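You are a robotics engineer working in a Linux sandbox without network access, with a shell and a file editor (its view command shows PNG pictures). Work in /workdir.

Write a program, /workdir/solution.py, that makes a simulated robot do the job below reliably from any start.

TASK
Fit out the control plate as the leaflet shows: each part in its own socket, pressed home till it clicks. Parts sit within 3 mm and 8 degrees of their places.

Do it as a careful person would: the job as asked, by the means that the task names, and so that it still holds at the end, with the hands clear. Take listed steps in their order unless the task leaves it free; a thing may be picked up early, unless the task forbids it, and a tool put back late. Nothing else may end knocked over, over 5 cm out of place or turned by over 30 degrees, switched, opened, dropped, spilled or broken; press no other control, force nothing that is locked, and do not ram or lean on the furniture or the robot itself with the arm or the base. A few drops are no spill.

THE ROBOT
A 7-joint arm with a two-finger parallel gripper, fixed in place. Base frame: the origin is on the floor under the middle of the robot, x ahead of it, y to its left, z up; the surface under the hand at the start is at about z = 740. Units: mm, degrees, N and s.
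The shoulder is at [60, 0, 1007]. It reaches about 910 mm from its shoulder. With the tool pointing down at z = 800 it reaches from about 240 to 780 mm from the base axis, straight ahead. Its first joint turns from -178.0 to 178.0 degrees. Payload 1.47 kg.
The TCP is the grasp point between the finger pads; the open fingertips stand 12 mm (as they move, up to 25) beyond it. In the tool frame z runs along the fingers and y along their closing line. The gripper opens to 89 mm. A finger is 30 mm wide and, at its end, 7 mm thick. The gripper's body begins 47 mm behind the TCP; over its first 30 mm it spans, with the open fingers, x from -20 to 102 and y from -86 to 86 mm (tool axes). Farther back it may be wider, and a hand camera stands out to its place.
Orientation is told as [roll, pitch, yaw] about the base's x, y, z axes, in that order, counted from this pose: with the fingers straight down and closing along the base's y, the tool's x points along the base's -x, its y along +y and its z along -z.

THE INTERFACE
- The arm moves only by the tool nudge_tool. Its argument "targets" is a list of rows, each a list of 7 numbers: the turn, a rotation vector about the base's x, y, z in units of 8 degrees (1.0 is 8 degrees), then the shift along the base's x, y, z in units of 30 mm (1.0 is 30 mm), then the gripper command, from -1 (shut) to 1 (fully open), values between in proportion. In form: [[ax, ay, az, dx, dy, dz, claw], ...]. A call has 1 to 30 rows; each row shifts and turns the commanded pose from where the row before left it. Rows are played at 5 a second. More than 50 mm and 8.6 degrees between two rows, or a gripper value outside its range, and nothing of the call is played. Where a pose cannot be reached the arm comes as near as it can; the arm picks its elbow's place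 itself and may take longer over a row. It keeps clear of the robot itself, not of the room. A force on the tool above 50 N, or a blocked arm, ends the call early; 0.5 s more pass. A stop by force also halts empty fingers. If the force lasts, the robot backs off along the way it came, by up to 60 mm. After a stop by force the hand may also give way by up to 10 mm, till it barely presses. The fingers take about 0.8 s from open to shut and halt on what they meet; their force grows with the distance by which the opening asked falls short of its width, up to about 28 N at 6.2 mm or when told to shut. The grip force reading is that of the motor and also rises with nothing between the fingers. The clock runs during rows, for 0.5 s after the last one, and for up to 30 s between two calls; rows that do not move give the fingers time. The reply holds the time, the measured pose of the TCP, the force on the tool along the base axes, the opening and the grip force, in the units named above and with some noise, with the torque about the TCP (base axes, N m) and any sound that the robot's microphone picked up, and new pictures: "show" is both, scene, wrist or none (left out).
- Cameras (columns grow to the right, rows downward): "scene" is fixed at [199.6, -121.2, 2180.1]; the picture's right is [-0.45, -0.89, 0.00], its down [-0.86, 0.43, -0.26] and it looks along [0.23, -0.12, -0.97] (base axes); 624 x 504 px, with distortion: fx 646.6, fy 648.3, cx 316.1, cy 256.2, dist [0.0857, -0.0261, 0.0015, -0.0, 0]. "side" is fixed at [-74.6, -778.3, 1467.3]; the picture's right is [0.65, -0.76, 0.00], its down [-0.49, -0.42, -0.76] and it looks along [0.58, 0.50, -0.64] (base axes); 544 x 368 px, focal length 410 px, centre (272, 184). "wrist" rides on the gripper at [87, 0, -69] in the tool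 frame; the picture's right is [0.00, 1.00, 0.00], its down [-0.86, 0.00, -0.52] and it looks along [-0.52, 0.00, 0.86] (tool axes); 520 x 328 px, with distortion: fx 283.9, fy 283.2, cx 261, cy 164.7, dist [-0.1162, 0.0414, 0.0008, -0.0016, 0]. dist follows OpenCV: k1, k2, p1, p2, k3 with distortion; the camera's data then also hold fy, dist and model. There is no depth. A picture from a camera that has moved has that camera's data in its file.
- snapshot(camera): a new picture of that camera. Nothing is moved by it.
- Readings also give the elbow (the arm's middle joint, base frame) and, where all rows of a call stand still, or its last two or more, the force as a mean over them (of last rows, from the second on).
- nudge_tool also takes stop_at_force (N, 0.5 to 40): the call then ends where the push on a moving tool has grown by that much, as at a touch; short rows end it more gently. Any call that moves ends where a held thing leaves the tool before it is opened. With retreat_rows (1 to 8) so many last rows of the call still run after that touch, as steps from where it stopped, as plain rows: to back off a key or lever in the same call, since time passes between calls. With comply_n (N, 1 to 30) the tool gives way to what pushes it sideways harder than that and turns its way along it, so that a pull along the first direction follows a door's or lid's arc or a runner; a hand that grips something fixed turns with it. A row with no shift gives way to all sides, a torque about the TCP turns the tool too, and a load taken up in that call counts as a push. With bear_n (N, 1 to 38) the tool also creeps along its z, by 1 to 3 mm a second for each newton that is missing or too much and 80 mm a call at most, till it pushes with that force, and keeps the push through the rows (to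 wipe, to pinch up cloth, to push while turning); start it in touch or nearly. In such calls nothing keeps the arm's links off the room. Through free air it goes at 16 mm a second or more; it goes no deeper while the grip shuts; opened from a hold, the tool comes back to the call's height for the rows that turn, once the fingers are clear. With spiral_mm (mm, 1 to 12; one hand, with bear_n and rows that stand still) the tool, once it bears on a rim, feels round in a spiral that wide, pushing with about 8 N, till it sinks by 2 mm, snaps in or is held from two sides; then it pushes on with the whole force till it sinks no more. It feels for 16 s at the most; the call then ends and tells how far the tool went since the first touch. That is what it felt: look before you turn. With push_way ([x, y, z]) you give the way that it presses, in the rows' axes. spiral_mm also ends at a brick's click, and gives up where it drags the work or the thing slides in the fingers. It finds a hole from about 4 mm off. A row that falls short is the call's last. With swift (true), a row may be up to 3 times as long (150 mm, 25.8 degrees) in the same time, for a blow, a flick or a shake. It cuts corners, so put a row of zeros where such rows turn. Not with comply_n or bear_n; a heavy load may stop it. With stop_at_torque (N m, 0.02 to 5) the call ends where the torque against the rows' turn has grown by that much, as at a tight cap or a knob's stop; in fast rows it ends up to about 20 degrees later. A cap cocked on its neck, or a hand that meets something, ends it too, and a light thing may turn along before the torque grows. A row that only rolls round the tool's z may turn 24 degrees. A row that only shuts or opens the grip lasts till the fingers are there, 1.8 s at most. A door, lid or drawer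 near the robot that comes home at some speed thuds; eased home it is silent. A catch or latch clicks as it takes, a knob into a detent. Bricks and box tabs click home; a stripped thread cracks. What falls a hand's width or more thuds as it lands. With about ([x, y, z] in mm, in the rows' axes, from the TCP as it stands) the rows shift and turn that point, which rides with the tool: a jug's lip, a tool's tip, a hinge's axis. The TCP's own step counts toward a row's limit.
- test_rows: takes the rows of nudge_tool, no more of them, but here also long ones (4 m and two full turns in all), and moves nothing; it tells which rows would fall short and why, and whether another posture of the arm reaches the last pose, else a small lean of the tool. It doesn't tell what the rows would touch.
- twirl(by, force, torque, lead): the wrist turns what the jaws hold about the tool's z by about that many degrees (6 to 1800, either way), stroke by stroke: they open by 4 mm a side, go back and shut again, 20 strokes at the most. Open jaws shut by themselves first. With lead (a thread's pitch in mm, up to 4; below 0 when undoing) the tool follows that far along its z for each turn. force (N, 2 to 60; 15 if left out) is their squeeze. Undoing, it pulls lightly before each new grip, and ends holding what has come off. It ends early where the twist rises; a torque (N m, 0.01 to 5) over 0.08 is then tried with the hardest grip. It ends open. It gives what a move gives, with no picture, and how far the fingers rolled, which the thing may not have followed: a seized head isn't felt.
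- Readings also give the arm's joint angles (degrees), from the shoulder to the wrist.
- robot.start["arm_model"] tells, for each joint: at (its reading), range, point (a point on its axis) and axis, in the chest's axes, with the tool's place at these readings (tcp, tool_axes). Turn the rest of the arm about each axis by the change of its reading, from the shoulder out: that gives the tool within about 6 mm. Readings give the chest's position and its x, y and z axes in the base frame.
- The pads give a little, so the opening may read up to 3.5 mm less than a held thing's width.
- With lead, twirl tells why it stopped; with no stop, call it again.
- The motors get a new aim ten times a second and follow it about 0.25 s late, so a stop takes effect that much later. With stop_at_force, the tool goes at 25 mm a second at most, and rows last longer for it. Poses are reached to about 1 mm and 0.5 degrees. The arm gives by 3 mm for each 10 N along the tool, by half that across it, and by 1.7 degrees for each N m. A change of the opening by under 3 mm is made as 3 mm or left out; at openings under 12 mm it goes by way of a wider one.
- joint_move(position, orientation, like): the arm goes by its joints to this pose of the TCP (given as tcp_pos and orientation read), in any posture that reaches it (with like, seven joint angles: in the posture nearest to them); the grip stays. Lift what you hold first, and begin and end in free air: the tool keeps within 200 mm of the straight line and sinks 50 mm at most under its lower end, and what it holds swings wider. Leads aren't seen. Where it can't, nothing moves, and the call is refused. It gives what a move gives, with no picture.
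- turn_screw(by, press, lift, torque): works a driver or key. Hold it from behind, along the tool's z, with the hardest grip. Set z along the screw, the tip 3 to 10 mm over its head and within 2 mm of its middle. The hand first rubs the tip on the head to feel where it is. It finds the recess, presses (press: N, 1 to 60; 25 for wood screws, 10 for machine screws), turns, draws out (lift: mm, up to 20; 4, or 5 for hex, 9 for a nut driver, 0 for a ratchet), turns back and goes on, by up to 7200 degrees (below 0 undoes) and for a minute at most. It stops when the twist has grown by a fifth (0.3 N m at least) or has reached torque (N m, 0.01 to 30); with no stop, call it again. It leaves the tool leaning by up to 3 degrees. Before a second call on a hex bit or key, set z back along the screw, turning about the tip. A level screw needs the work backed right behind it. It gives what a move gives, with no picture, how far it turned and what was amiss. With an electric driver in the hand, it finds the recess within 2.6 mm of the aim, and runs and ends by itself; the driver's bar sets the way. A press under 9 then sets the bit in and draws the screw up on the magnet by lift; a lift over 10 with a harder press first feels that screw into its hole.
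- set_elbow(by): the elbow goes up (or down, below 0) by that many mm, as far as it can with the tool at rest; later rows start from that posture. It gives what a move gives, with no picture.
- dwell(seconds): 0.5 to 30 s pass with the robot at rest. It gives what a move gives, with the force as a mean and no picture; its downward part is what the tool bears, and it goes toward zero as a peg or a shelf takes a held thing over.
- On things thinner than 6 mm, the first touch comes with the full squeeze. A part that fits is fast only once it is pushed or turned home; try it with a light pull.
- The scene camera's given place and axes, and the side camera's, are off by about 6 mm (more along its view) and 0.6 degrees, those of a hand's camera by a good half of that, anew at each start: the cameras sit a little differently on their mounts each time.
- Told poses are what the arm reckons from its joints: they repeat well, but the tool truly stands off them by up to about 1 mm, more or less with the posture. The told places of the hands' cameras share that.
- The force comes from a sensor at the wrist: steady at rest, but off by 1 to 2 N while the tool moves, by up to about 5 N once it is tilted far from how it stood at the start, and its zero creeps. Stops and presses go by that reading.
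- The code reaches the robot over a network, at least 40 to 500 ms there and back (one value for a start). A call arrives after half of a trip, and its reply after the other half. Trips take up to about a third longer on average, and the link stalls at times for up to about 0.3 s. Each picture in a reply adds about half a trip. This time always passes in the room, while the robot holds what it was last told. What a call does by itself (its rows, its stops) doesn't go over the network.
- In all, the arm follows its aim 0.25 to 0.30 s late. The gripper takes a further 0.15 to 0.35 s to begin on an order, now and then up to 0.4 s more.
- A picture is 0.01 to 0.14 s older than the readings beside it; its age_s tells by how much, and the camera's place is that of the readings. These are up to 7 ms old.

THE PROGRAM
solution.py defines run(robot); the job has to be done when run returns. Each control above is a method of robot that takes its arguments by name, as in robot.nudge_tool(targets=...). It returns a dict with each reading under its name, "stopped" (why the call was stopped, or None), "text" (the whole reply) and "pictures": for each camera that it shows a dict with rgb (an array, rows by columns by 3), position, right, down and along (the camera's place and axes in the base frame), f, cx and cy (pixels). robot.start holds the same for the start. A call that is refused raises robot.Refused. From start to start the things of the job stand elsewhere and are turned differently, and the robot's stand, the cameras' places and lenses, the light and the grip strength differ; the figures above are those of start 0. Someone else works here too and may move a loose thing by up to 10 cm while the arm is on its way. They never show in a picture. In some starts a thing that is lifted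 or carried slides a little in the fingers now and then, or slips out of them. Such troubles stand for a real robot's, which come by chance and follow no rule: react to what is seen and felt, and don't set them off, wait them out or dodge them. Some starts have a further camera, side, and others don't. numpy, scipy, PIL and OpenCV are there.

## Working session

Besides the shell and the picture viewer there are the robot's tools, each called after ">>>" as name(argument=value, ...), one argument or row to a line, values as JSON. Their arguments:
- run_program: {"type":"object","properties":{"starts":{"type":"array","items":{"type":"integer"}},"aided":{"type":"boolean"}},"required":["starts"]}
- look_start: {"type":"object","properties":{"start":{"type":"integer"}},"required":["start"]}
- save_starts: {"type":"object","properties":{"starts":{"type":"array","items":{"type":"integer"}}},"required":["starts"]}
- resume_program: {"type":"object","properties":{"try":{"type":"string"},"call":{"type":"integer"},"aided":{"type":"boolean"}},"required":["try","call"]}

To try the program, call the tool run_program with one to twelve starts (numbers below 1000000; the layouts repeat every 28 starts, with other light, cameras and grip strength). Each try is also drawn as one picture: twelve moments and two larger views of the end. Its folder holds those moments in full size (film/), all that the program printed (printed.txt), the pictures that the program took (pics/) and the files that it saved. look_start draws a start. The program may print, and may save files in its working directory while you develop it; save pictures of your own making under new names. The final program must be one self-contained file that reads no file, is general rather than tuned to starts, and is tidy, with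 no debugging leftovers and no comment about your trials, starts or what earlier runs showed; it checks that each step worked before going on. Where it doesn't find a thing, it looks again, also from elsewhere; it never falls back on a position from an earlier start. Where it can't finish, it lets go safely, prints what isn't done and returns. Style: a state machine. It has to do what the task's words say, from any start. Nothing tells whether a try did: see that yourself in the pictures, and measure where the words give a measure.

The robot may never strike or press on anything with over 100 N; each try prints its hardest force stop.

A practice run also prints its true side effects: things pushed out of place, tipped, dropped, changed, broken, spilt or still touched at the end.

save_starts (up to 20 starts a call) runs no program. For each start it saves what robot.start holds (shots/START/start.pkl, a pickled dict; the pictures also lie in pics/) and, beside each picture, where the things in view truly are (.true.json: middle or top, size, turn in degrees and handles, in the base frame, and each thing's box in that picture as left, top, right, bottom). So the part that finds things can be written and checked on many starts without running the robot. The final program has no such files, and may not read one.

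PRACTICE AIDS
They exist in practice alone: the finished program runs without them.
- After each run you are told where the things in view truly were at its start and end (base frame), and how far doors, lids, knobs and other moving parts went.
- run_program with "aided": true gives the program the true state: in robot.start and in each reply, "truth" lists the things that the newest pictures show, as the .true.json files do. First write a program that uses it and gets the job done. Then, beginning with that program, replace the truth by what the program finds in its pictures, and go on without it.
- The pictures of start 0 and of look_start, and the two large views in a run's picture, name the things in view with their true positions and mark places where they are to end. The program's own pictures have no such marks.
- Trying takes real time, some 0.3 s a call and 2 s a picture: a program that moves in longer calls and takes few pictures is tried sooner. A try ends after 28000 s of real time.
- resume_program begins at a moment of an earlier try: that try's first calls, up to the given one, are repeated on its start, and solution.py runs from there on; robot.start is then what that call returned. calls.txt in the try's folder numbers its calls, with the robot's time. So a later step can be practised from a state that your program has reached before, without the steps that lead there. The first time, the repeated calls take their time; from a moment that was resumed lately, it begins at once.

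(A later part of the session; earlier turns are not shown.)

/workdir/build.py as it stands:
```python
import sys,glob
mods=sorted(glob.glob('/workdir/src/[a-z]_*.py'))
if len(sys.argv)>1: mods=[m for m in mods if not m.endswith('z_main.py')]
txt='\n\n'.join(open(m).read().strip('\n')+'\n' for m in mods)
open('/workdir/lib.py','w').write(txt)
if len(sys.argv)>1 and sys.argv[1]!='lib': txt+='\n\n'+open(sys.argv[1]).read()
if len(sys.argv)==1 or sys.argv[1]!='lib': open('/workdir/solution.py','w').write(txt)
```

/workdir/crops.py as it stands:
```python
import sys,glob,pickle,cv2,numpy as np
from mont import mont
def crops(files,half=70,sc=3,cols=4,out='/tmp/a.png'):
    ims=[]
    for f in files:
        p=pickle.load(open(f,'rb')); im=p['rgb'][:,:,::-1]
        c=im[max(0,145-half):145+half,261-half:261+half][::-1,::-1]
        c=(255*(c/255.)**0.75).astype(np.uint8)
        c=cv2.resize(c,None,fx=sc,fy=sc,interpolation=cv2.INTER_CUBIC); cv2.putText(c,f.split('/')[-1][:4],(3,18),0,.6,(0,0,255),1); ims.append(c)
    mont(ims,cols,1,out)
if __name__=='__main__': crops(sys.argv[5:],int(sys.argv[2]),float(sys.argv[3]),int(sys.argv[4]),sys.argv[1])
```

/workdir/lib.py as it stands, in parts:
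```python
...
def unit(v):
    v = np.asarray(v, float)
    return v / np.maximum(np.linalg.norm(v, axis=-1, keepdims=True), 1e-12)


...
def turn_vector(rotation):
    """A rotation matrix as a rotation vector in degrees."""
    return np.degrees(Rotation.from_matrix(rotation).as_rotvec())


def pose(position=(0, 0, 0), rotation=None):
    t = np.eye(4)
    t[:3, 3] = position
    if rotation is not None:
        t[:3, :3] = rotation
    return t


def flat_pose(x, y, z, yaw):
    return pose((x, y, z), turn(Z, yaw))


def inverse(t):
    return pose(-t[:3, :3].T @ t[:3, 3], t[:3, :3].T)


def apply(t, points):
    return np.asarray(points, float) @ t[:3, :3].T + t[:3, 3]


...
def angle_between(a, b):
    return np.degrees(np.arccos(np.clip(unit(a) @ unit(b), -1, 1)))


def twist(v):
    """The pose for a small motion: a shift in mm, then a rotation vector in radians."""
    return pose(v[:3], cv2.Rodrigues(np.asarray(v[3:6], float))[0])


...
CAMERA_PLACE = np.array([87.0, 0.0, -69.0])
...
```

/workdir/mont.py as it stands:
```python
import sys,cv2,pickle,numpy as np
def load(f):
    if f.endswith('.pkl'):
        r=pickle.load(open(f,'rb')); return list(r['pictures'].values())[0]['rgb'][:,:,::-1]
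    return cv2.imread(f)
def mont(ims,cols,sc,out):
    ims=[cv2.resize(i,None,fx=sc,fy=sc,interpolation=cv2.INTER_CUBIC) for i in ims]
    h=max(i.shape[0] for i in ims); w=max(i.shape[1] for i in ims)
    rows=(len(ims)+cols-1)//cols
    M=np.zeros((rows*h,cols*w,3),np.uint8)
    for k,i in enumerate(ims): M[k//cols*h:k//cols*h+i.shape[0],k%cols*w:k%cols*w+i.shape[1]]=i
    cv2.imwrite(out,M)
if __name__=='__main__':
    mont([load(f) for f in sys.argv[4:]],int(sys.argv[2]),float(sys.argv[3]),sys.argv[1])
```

View /tmp/a.png

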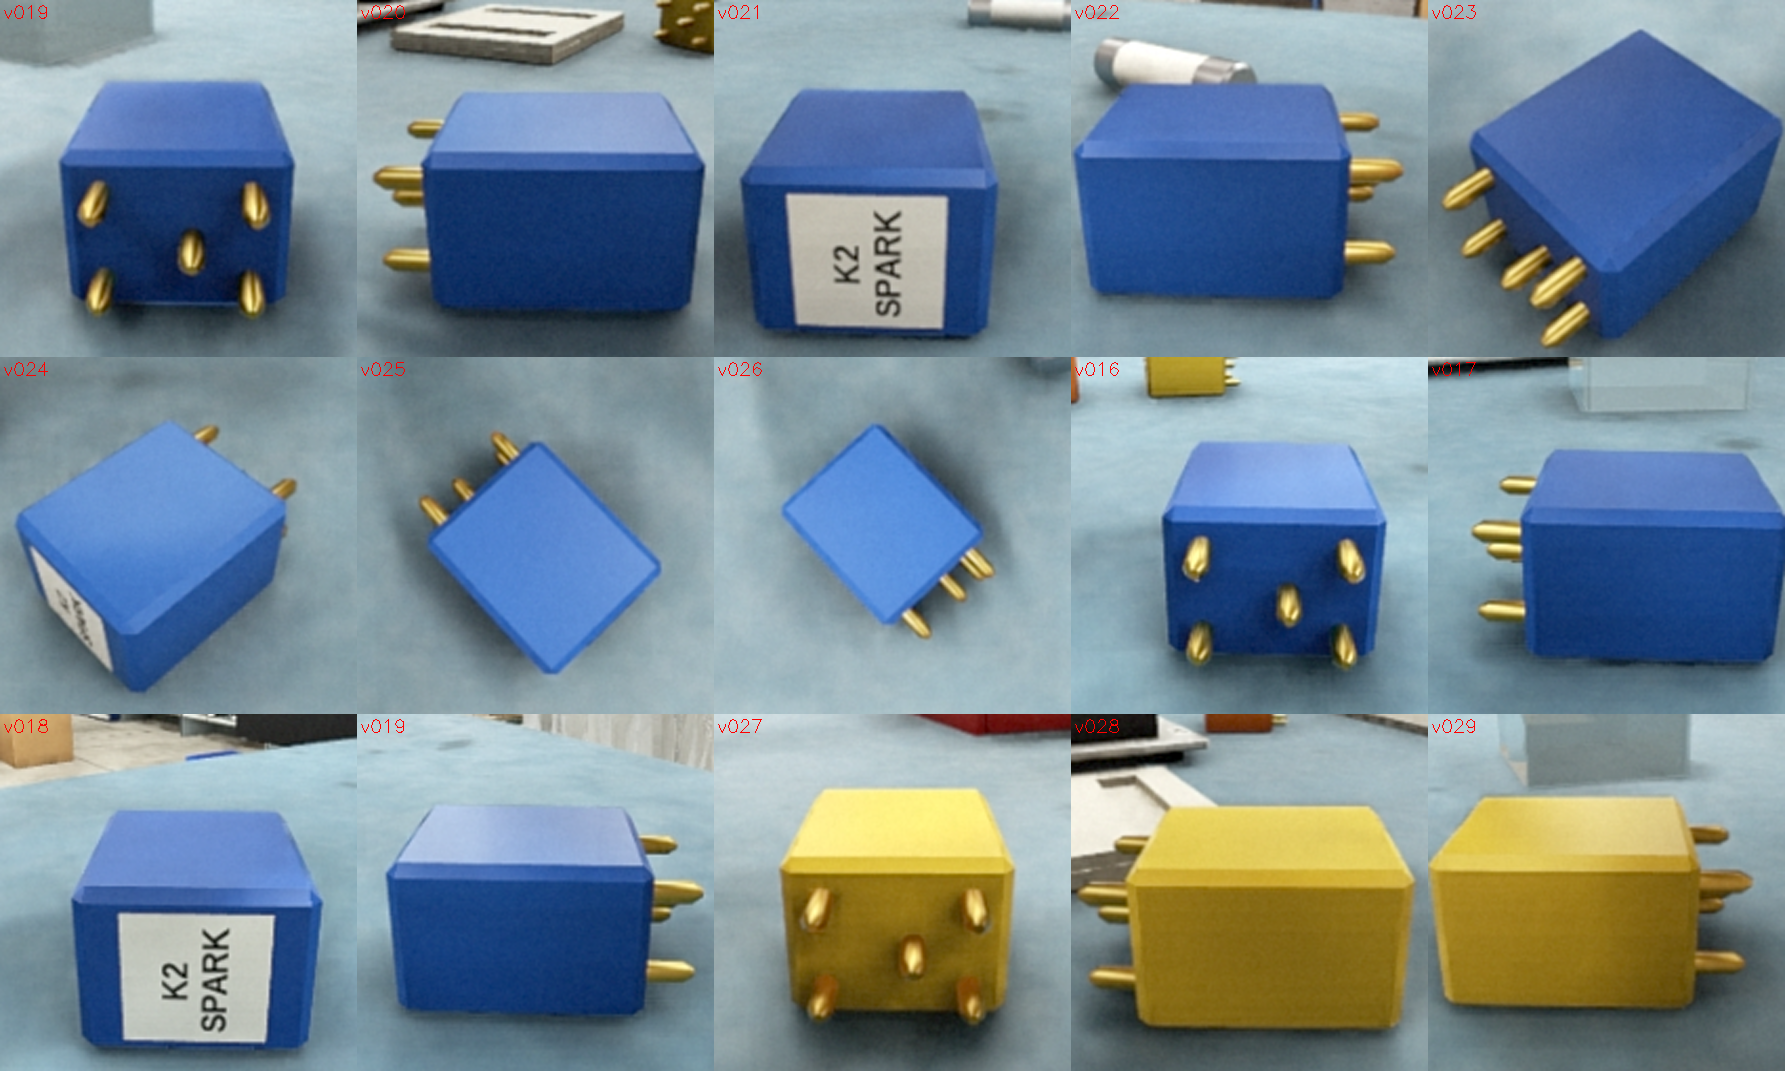

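View /tmp/b.png

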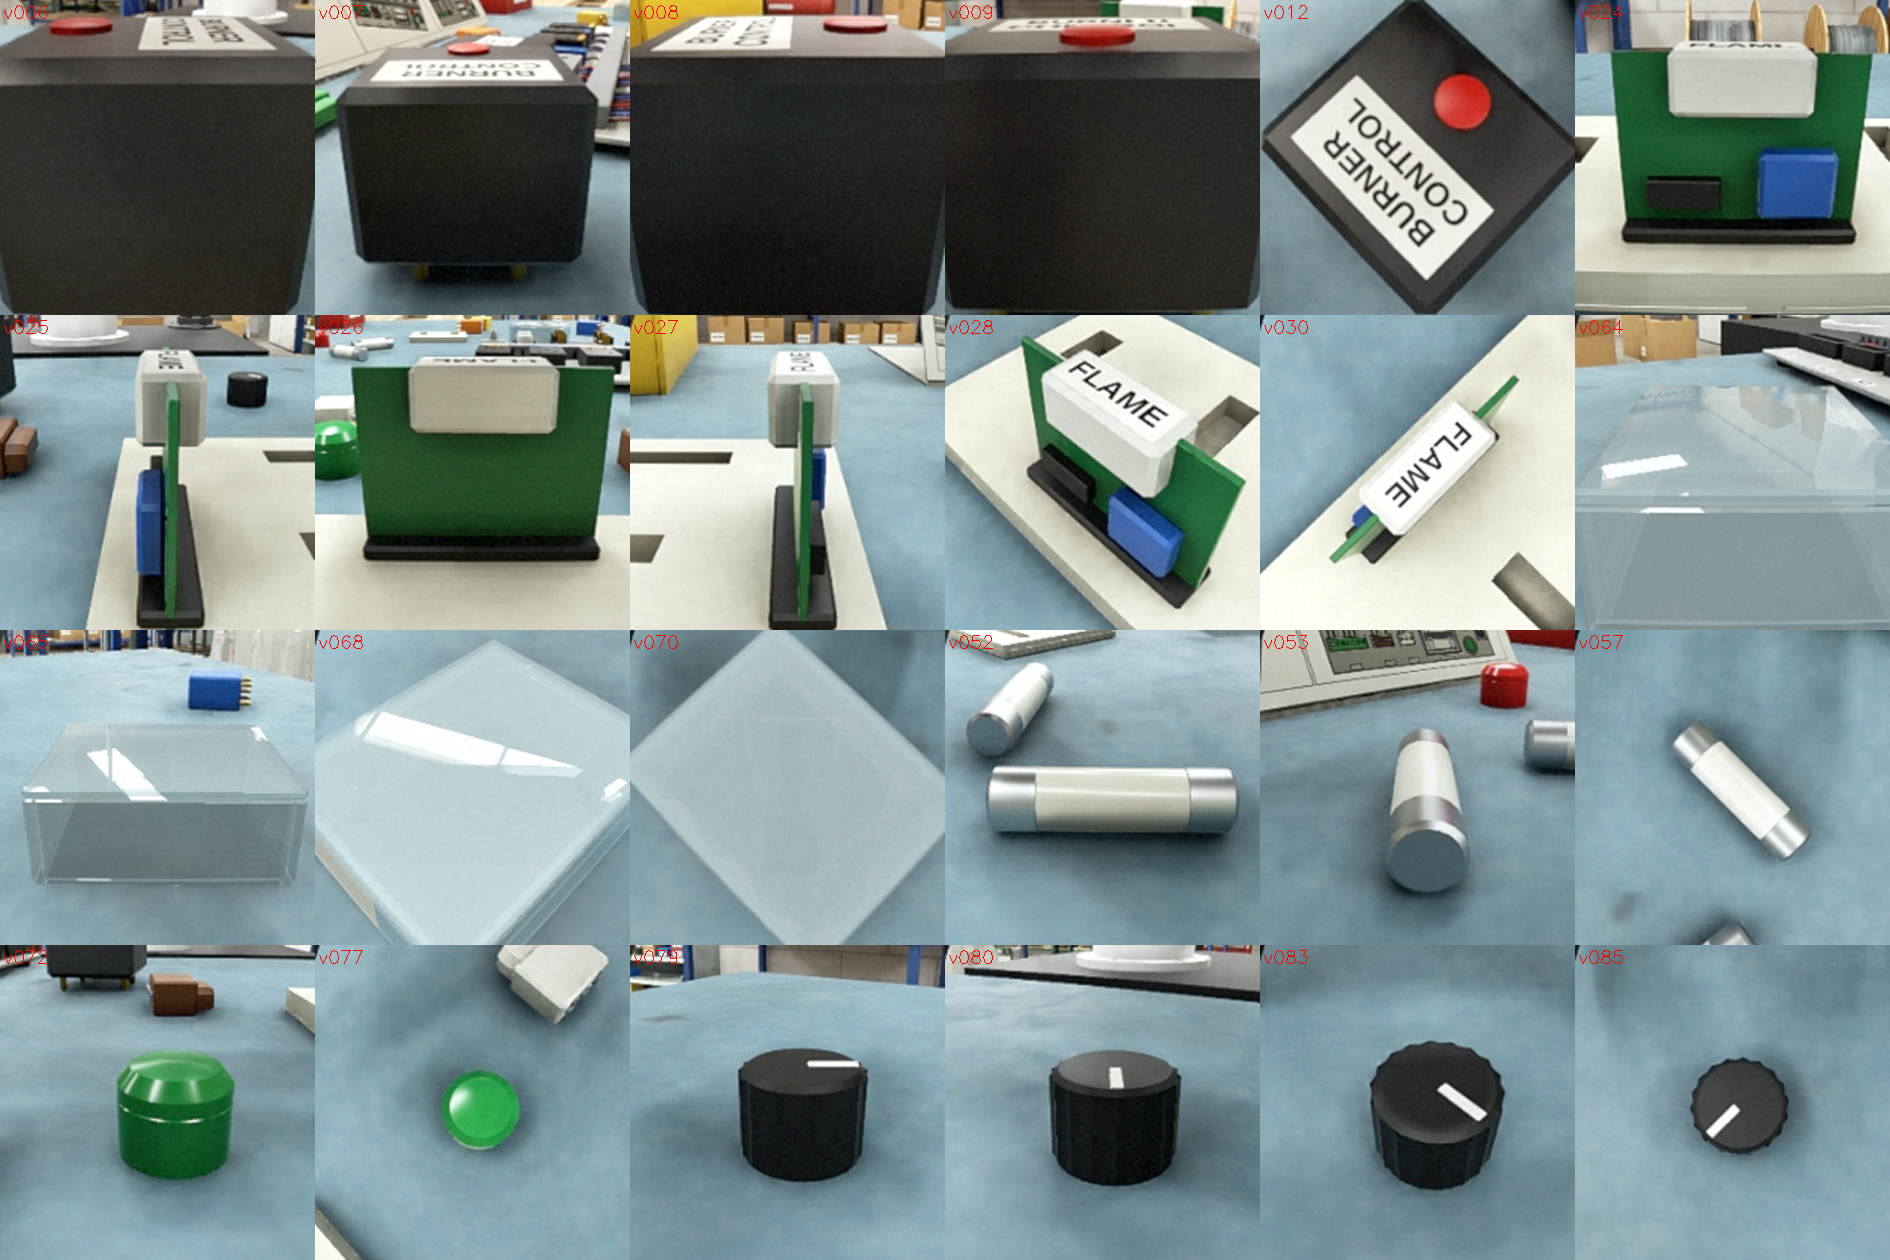

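```bash
cd /workdir
cat > src/d_view.py <<'E'
# ------------------------------------------------------------------ pictures

COLOUR_AXES = np.array([[0.30, 0.50, 0.20], [1.0, -1.0, 0.0], [0.5, 0.5, -1.0]], np.float32)


class View:
    """A picture with its camera; `mount` corrects the camera's told place."""

    def __init__(self, picture, mount=np.eye(4)):
        self.rgb = np.asarray(picture["rgb"])
        self.height, self.width = self.rgb.shape[:2]
        self.f = np.array([picture["f"], picture.get("fy") or picture["f"]], float)
        self.centre = np.array([picture["cx"], picture["cy"]], float)
        self.dist = np.zeros(5) if picture.get("dist") is None else np.asarray(picture["dist"], float)
        axes = np.column_stack([picture["right"], picture["down"], picture["along"]])
        self.told = pose(picture["position"], Rotation.from_matrix(axes).as_matrix())
        self.pose = self.told @ mount
        self.colour = cv2.GaussianBlur(self.rgb.astype(np.float32), (0, 0), 0.5) @ COLOUR_AXES.T
        self.screens = []

    def bend(self, n):
        k1, k2, p1, p2, k3 = self.dist
        x, y = n[..., 0], n[..., 1]
        r = np.minimum(x * x + y * y, 1.6)
        k = 1 + r * (k1 + r * (k2 + r * k3))
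        return np.stack([x * k + 2 * p1 * x * y + p2 * (r + 2 * x * x),
                         y * k + p1 * (r + 2 * y * y) + 2 * p2 * x * y], -1)

    def pixels(self, local):
        """Where points given in the camera's frame show."""
        return self.bend(local[..., :2] / np.maximum(local[..., 2:], 1.0)) * self.f + self.centre

    def project(self, points):
        return self.pixels(apply(inverse(self.pose), points))

    def rays(self, pixels):
        wanted = (np.asarray(pixels, float) - self.centre) / self.f
        n = wanted.copy()
        for _ in range(7):
            n += wanted - self.bend(n)
        return unit(np.concatenate([n, np.ones_like(n[..., :1])], -1)) @ self.pose[:3, :3].T

    def on_plane(self, pixels, z):
        rays = self.rays(pixels)
        return self.pose[:3, 3] + rays * (z - self.pose[2, 3]) / np.minimum(rays[..., 2:], -1e-3)

    def inside(self, pixels, border=0):
        return ((pixels >= border) & (pixels <= np.array([self.width, self.height]) - 1 - border)).all(-1)

    def sample(self, pixels, image=None):
        image = self.colour if image is None else image
        p = np.asarray(pixels, np.float32)
        rows = p.reshape(len(p), -1, 2)
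        out = cv2.remap(image, rows, None, cv2.INTER_LINEAR, borderMode=cv2.BORDER_REPLICATE)
        return out.reshape(p.shape[:-1] + image.shape[2:])
E
python3 build.py lib; cat > calib0.py <<'E'
from lib import *
import pickle,glob,sys
from scipy.optimize import least_squares
np.set_printoptions(precision=2,suppress=True,linewidth=170)
def load(run,pat='*'): return [pickle.load(open(f,'rb')) for f in sorted(glob.glob(f'{run}/v*_{pat}.pkl'))]
if __name__=='__main__':
    P=load('runs/007_start15'); V=[View(p) for p in P]
    E=np.array([np.r_[(inverse(p['tool'])@v.told)[:3,3],turn_vector((inverse(p['tool'])@v.told)[:3,:3]@(inverse(P[0]['tool'])@V[0].told)[:3,:3].T)] for p,v in zip(P,V)]); print(E.mean(0),E.std(0))
    sift=cv2.SIFT_create(contrastThreshold=0.03); F=[]
    for v in V:
        k,d=sift.detectAndCompute(cv2.cvtColor(v.rgb,cv2.COLOR_RGB2GRAY),None); u=np.array([x.pt for x in k])-0.25
        r=v.rays(u)@v.pose[:3,:3]; F.append((r,d))
    M=[]
    def epi(i,j,a,b,m):
        A,B=V[i].told@m,V[j].told@m; t=unit(B[:3,3]-A[:3,3]); ra,rb=a@A[:3,:3].T,b@B[:3,:3].T
        n=np.cross(t,ra); n2=np.cross(t,rb); return 284*(n*rb).sum(1)/np.sqrt((n**2).sum(1)+(n2**2).sum(1))
    for i in range(len(V)):
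        for j in range(i):
            m=[a for a,b in cv2.BFMatcher().knnMatch(F[i][1],F[j][1],k=2) if a.distance<.65*b.distance]
            if len(m)<6: continue
            a,b=F[i][0][[x.queryIdx for x in m]],F[j][0][[x.trainIdx for x in m]]
            ok=abs(epi(i,j,a,b,np.eye(4)))<12
            M.append((i,j,a[ok],b[ok]))
    f=lambda x:np.concatenate([epi(*m,twist(x*[1,1,1,.01,.01,.01])) for m in M])
    x=least_squares(f,np.zeros(6),loss='cauchy',f_scale=2).x; x=least_squares(f,x,loss='cauchy',f_scale=.5).x
    print(x,len(f(x)),np.median(abs(f(x))),np.median(abs(f(0*x))))
    m=twist(x*[1,1,1,.01,.01,.01]); np.save('mount15.npy',m); print(inverse(P[0]['tool'])@V[0].told@m)
    for i,v in enumerate(V): print(i,apply(inverse(flat_pose(590,-190,740,-90)),v.pose[:3,3]).round(),int(angle_between(v.pose[:3,2],-Z)),end='; ')
E
python3 calib0.py
```

```text
[ 86.74  -0.39 -68.62   0.02  -0.01   0.01] [0.65 0.76 0.23 0.05 0.03 0.03]
[ 0.4  -0.22 -2.56 -0.29  0.08 -0.2 ] 5011 0.36768277204947036 0.7165663072682473
[[  0.    -0.85  -0.52  88.14]
 [  1.     0.     0.    -0.59]
 [ -0.    -0.52   0.85 -70.62]
 [  0.     0.     0.     1.  ]]
0 [ -1.  -8. 270.] 5; 1 [ -1. 132. 210.] 41; 2 [  8.   0. 269.] 6; 3 [-132.   -0.  210.] 41; 4 [-10.   1. 270.] 5; 5 [131.   0. 211.] 41; 6 [-90.  13. 139.] 31; 7 [-86. -40. 185.] 6; 8 [-10. -40. 103.] 51; 9 [-90. -60. 163.] 0; 10 [-91.  94. 139.] 31; 11 [-85.  40. 185.] 6; 12 [-10.  40. 102.] 50; 13 [-91.  18. 182.] 0; 14 [ -1.  13. 139.] 31; 15 [  5. -40. 185.] 6; 16 [ 81. -40. 101.] 51; 17 [ -1. -60. 163.] 0; 18 [ -2.  93. 140.] 31; 19 [  4.  40. 185.] 6; 20 [ 82.  41. 102.] 51; 21 [ -1.  16. 183.] 0; 22 [ 88.  13. 138.] 31; 23 [ 76. -91. 139.] 31; 24 [ 94. -40. 164.] 5; 25 [171. -40. 102.] 51; 26 [ 89. -60. 163.] 0; 27 [ 90.  92. 139.]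 30; 28 [ 76. -11. 139.] 31; 29 [171.  40. 103.] 51; 30 [ 89.  17. 182.] 0; 
```

```bash
cd /workdir; python3 - <<'E'
from calib0 import *
for run in ('runs/007_start15','runs/008_start1'):
    P=load(run); V=[View(p) for p in P]
    for p,v in list(zip(P,V))[:14]:
        e=inverse(p['tool'])@v.told; w=p['tool'][:3,:3]@(e[:3,3]-[87,0,-69])
        print(e[:3,3],w,p['tool'][:3,3].round(),p['q'].round(),p['age_s'])
    # fit: told cam = tool*(c) + base offset
    A=np.vstack([np.hstack([p['tool'][:3,:3],np.eye(3)]) for p in P]); b=np.concatenate([v.told[:3,3]-p['tool'][:3,3] for p,v in zip(P,V)])
    x=np.linalg.lstsq(A,b,rcond=None)[0]; print(x,(A@x-b).reshape(-1,3).std(0))
E
```

```text
[ 86.63  -0.99 -68.54] [-0.14  0.99 -0.58] [ 533. -190.  912.] [-20.  -0.  -3. 136.  25.  23. -44.] 0.048
[ 87.    -1.12 -68.72] [-0.05  1.12 -0.27] [ 624. -190.  898.] [-17.  36.  -1.  76.  -2.  77. -17.] 0.03
[ 87.5    0.57 -68.31] [ 0.57  0.74 -0.42] [ 590. -248.  910.] [ -33.   37.   -0.   76.   21.   83. -129.] 0.049
[ 87.89   0.72 -68.81] [ 0.72  0.84 -0.34] [ 589. -156.  897.] [-13.  18.  -1. 107. -12.  54. -96.] 0.03
[ 85.48  -0.59 -69.21] [ 0.59  1.47 -0.46] [ 590. -132.  911.] [ -3.  16.  -3. 109. -30.  56. 102.] 0.037
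[ 85.47  -0.48 -68.75] [0.48 1.55 0.03] [ 590. -225.  898.] [-27.  27.   1.  92.   9.  66.  60.] 0.045
[ 87.12  -0.87 -68.84] [ 0.13  0.87 -0.15] [ 516. -100.  810.] [-16.  14.   4. 129.  -1.  38. -11.] 0.026
[ 87.58   0.55 -68.49] [ 0.55  0.74 -0.22] [ 550. -154.  826.] [ -28.   26.    2.  106.   25.   61. -131.] 0.03
[ 85.75  -0.58 -68.37] [ 0.59  1.39 -0.17] [550. -76. 808.] [-14.  22.  -2. 116.  26.  50.  56.] 0.029
[ 86.91  -0.89 -68.6 ] [ 0.13  0.9  -0.39] [ 491. -100.  800.] [  10.    9.  -16.  142.  110.    6. -114.] 0.047
[ 87.21  -0.89 -68.9 ] [ 0.2   0.89 -0.1 ] [ 596. -100.  810.] [-10.  26.  -1. 110.   0.  44. -11.] 0.041
[ 87.35   0.45 -68.42] [ 0.45  0.56 -0.38] [ 630. -155.  826.] [ -25.   40.    2.   85.   24.   67. -125.] 0.042
[ 85.94  -0.4  -68.44] [ 0.4   1.19 -0.17] [630. -76. 807.] [-13.  34.  -1.  97.  24.  56.  61.] 0.037
[ 86.72  -1.   -68.37] [ 0.08  1.   -0.68] [ 569. -100.  819.] [-22.  15.  18. 135.  67.  -2. -74.] 0.031
[ 86.66   0.03 -69.36   0.48   1.07  -0.57] [0.15 0.14 0.16]
[ 86.11  -0.87 -69.05] [-0.83  0.86 -0.33] [ 483. -140.  910.] [-19. -12.  -0. 149.  22.  21. -38.] 0.024
[ 86.23  -0.93 -68.48] [-0.85  0.93 -0.37] [ 563. -139.  881.] [-15.  22.   1. 101.  -3.  67. -13.] 0.041
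[ 87.4   -0.32 -68.58] [-0.32  0.54 -0.22] [ 540. -197.  911.] [ -33.   22.    2.   98.   21.   75. -129.] 0.024
[ 87.84  -0.49 -68.99] [-0.49  0.82 -0.15] [ 540. -116.  881.] [-13.   9.   3. 121. -13.  48. -92.] 0.026
[ 85.55   0.64 -68.82] [-0.65  1.24 -0.78] [540. -82. 911.] [  6.   7.  -6. 120. -30.  57. 108.] 0.045
[ 85.9    0.55 -68.45] [-0.54  1.18 -0.35] [ 539. -162.  881.] [-20.  15.  -2. 112.  11.  57.  61.] 0.017
[ 86.8   -1.26 -68.72] [-0.76  1.06 -0.1 ] [542.  67. 806.] [11. 46.  0. 78. -6. 94. -8.] 0.025
[ 88.11  -0.19 -69.61] [-0.62  1.11 -0.2 ] [566.  76. 818.] [ 22.  23.  -0. 118. -50.  53. -53.] 0.032
[ 87.2    1.22 -69.03] [-0.6   1.07 -0.1 ] [591.  85. 805.] [ 16.  20.  -2. 125. 119.   6.  55.] 0.034
[ 86.2    0.35 -68.33] [-0.69  0.86 -0.03] [557. 100. 805.] [ -3.  31.   1. 106.  38.  66.  44.] 0.037
[ 87.31  -0.89 -68.85] [-0.7   0.62 -0.2 ] [553.  47. 801.] [  8.  22.   0. 116. -12.  48. -49.] 0.043
[ 86.29   0.71 -68.36] [-0.31  1.03 -0.5 ] [582. 114. 789.] [  9.  24.   1. 119.  15.  32. 112.] 0.018
[ 87.48   0.52 -68.3 ] [-0.42  0.75 -0.49] [605.  59. 794.] [   1.   41.    2.   87.    8.   71. -157.] 0.03
[ 85.56  -0.96 -68.89] [-0.82  1.41 -0.59] [527.  92. 795.] [ 17.  12.  -6. 138. -40.  16.  72.] 0.048
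[ 86.68  -0.   -69.29  -0.47   1.04  -0.57] [0.16 0.15 0.17]
```

```bash
cd /workdir; python3 - <<'E'
s=open('src/d_view.py').read()
s=s.replace('''    """A picture with its camera; `mount` corrects the camera's told place."""

    def __init__(self, picture, mount=np.eye(4)):''','''    """A picture with its camera. The hand's camera is placed from the tool's pose,
    and `mount` corrects that place."""

    def __init__(self, picture, tool=None, mount=np.eye(4)):''')
s=s.replace('''        self.pose = self.told @ mount
''','''        self.tool = tool
        if tool is not None:
            self.told[:3, 3] = apply(tool, CAMERA_PLACE)
        self.pose = self.told @ mount
''')
open('src/d_view.py','w').write(s)
E
python3 build.py lib; sed -i "s/V=\[View(p) for p in P\]/V=[View(p,p['tool']) for p in P]/" calib0.py; python3 calib0.py | head -6
cat > ortho.py <<'E'
from calib0 import *
from mont import mont
def ortho(v,T,x0,x1,y0,y1,z,sc):
    xs=np.arange(x0,x1,1/sc); ys=np.arange(y1,y0,-1/sc); G=np.stack([*np.meshgrid(xs,ys),np.full((len(ys),len(xs)),z)],-1)
    im=cv2.remap(v.rgb,v.project(apply(T,G)).astype(np.float32),None,cv2.INTER_CUBIC)[:,:,::-1]
    im=(255*(im/255.)**.7).astype(np.uint8)
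    for x in range(int(np.ceil(x0/10))*10,int(x1),10):
        cv2.putText(im,str(x),(int((x-x0)*sc)-12,12),0,.4,(0,0,255),1)
        for y in range(int(np.ceil(y0/10))*10,int(y1),10): cv2.circle(im,(round((x-x0)*sc),round((y1-y)*sc)),1,(0,0,255),-1)
    for y in range(int(np.ceil(y0/10))*10,int(y1),10): cv2.putText(im,str(y),(0,int((y1-y)*sc)+4),0,.4,(0,0,255),1)
    return im
if __name__=='__main__':
    P=load('runs/007_start15'); m=np.load('mount15.npy'); V=[View(p,p['tool'],m) for p in P]; T=flat_pose(590,-190,740,-90)
    top=np.hstack([ortho(V[13],T,-150,-45,0,90,18,6),ortho(V[21],T,-45,45,0,90,18,6),ortho(V[30],T,45,150,0,90,18,6)])
    bot=np.hstack([ortho(V[9],T,-150,-45,-90,0,14,6),ortho(V[17],T,-45,45,-90,0,14,6),ortho(V[26],T,45,150,-90,0,14,6)])
    cv2.imwrite('/tmp/a.png',np.vstack([top,bot]))
    mont([V[i].rgb[::-1,::-1,::-1][60:] for i in (8,12,16,20,25,29)],2,1.7,'/tmp/b.png')
E
python3 ortho.py
```

```text
[ 87.    -0.   -69.     0.02  -0.01   0.01] [0.   0.   0.   0.05 0.03 0.03]
[ 0.39  0.06 -2.76 -0.4   0.1  -0.23] 5014 0.3846541422162557 0.7131492414662854
[[  0.    -0.85  -0.52  88.38]
 [  1.     0.     0.     0.39]
 [ -0.    -0.52   0.85 -71.4 ]
 [  0.     0.     0.     1.  ]]
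```

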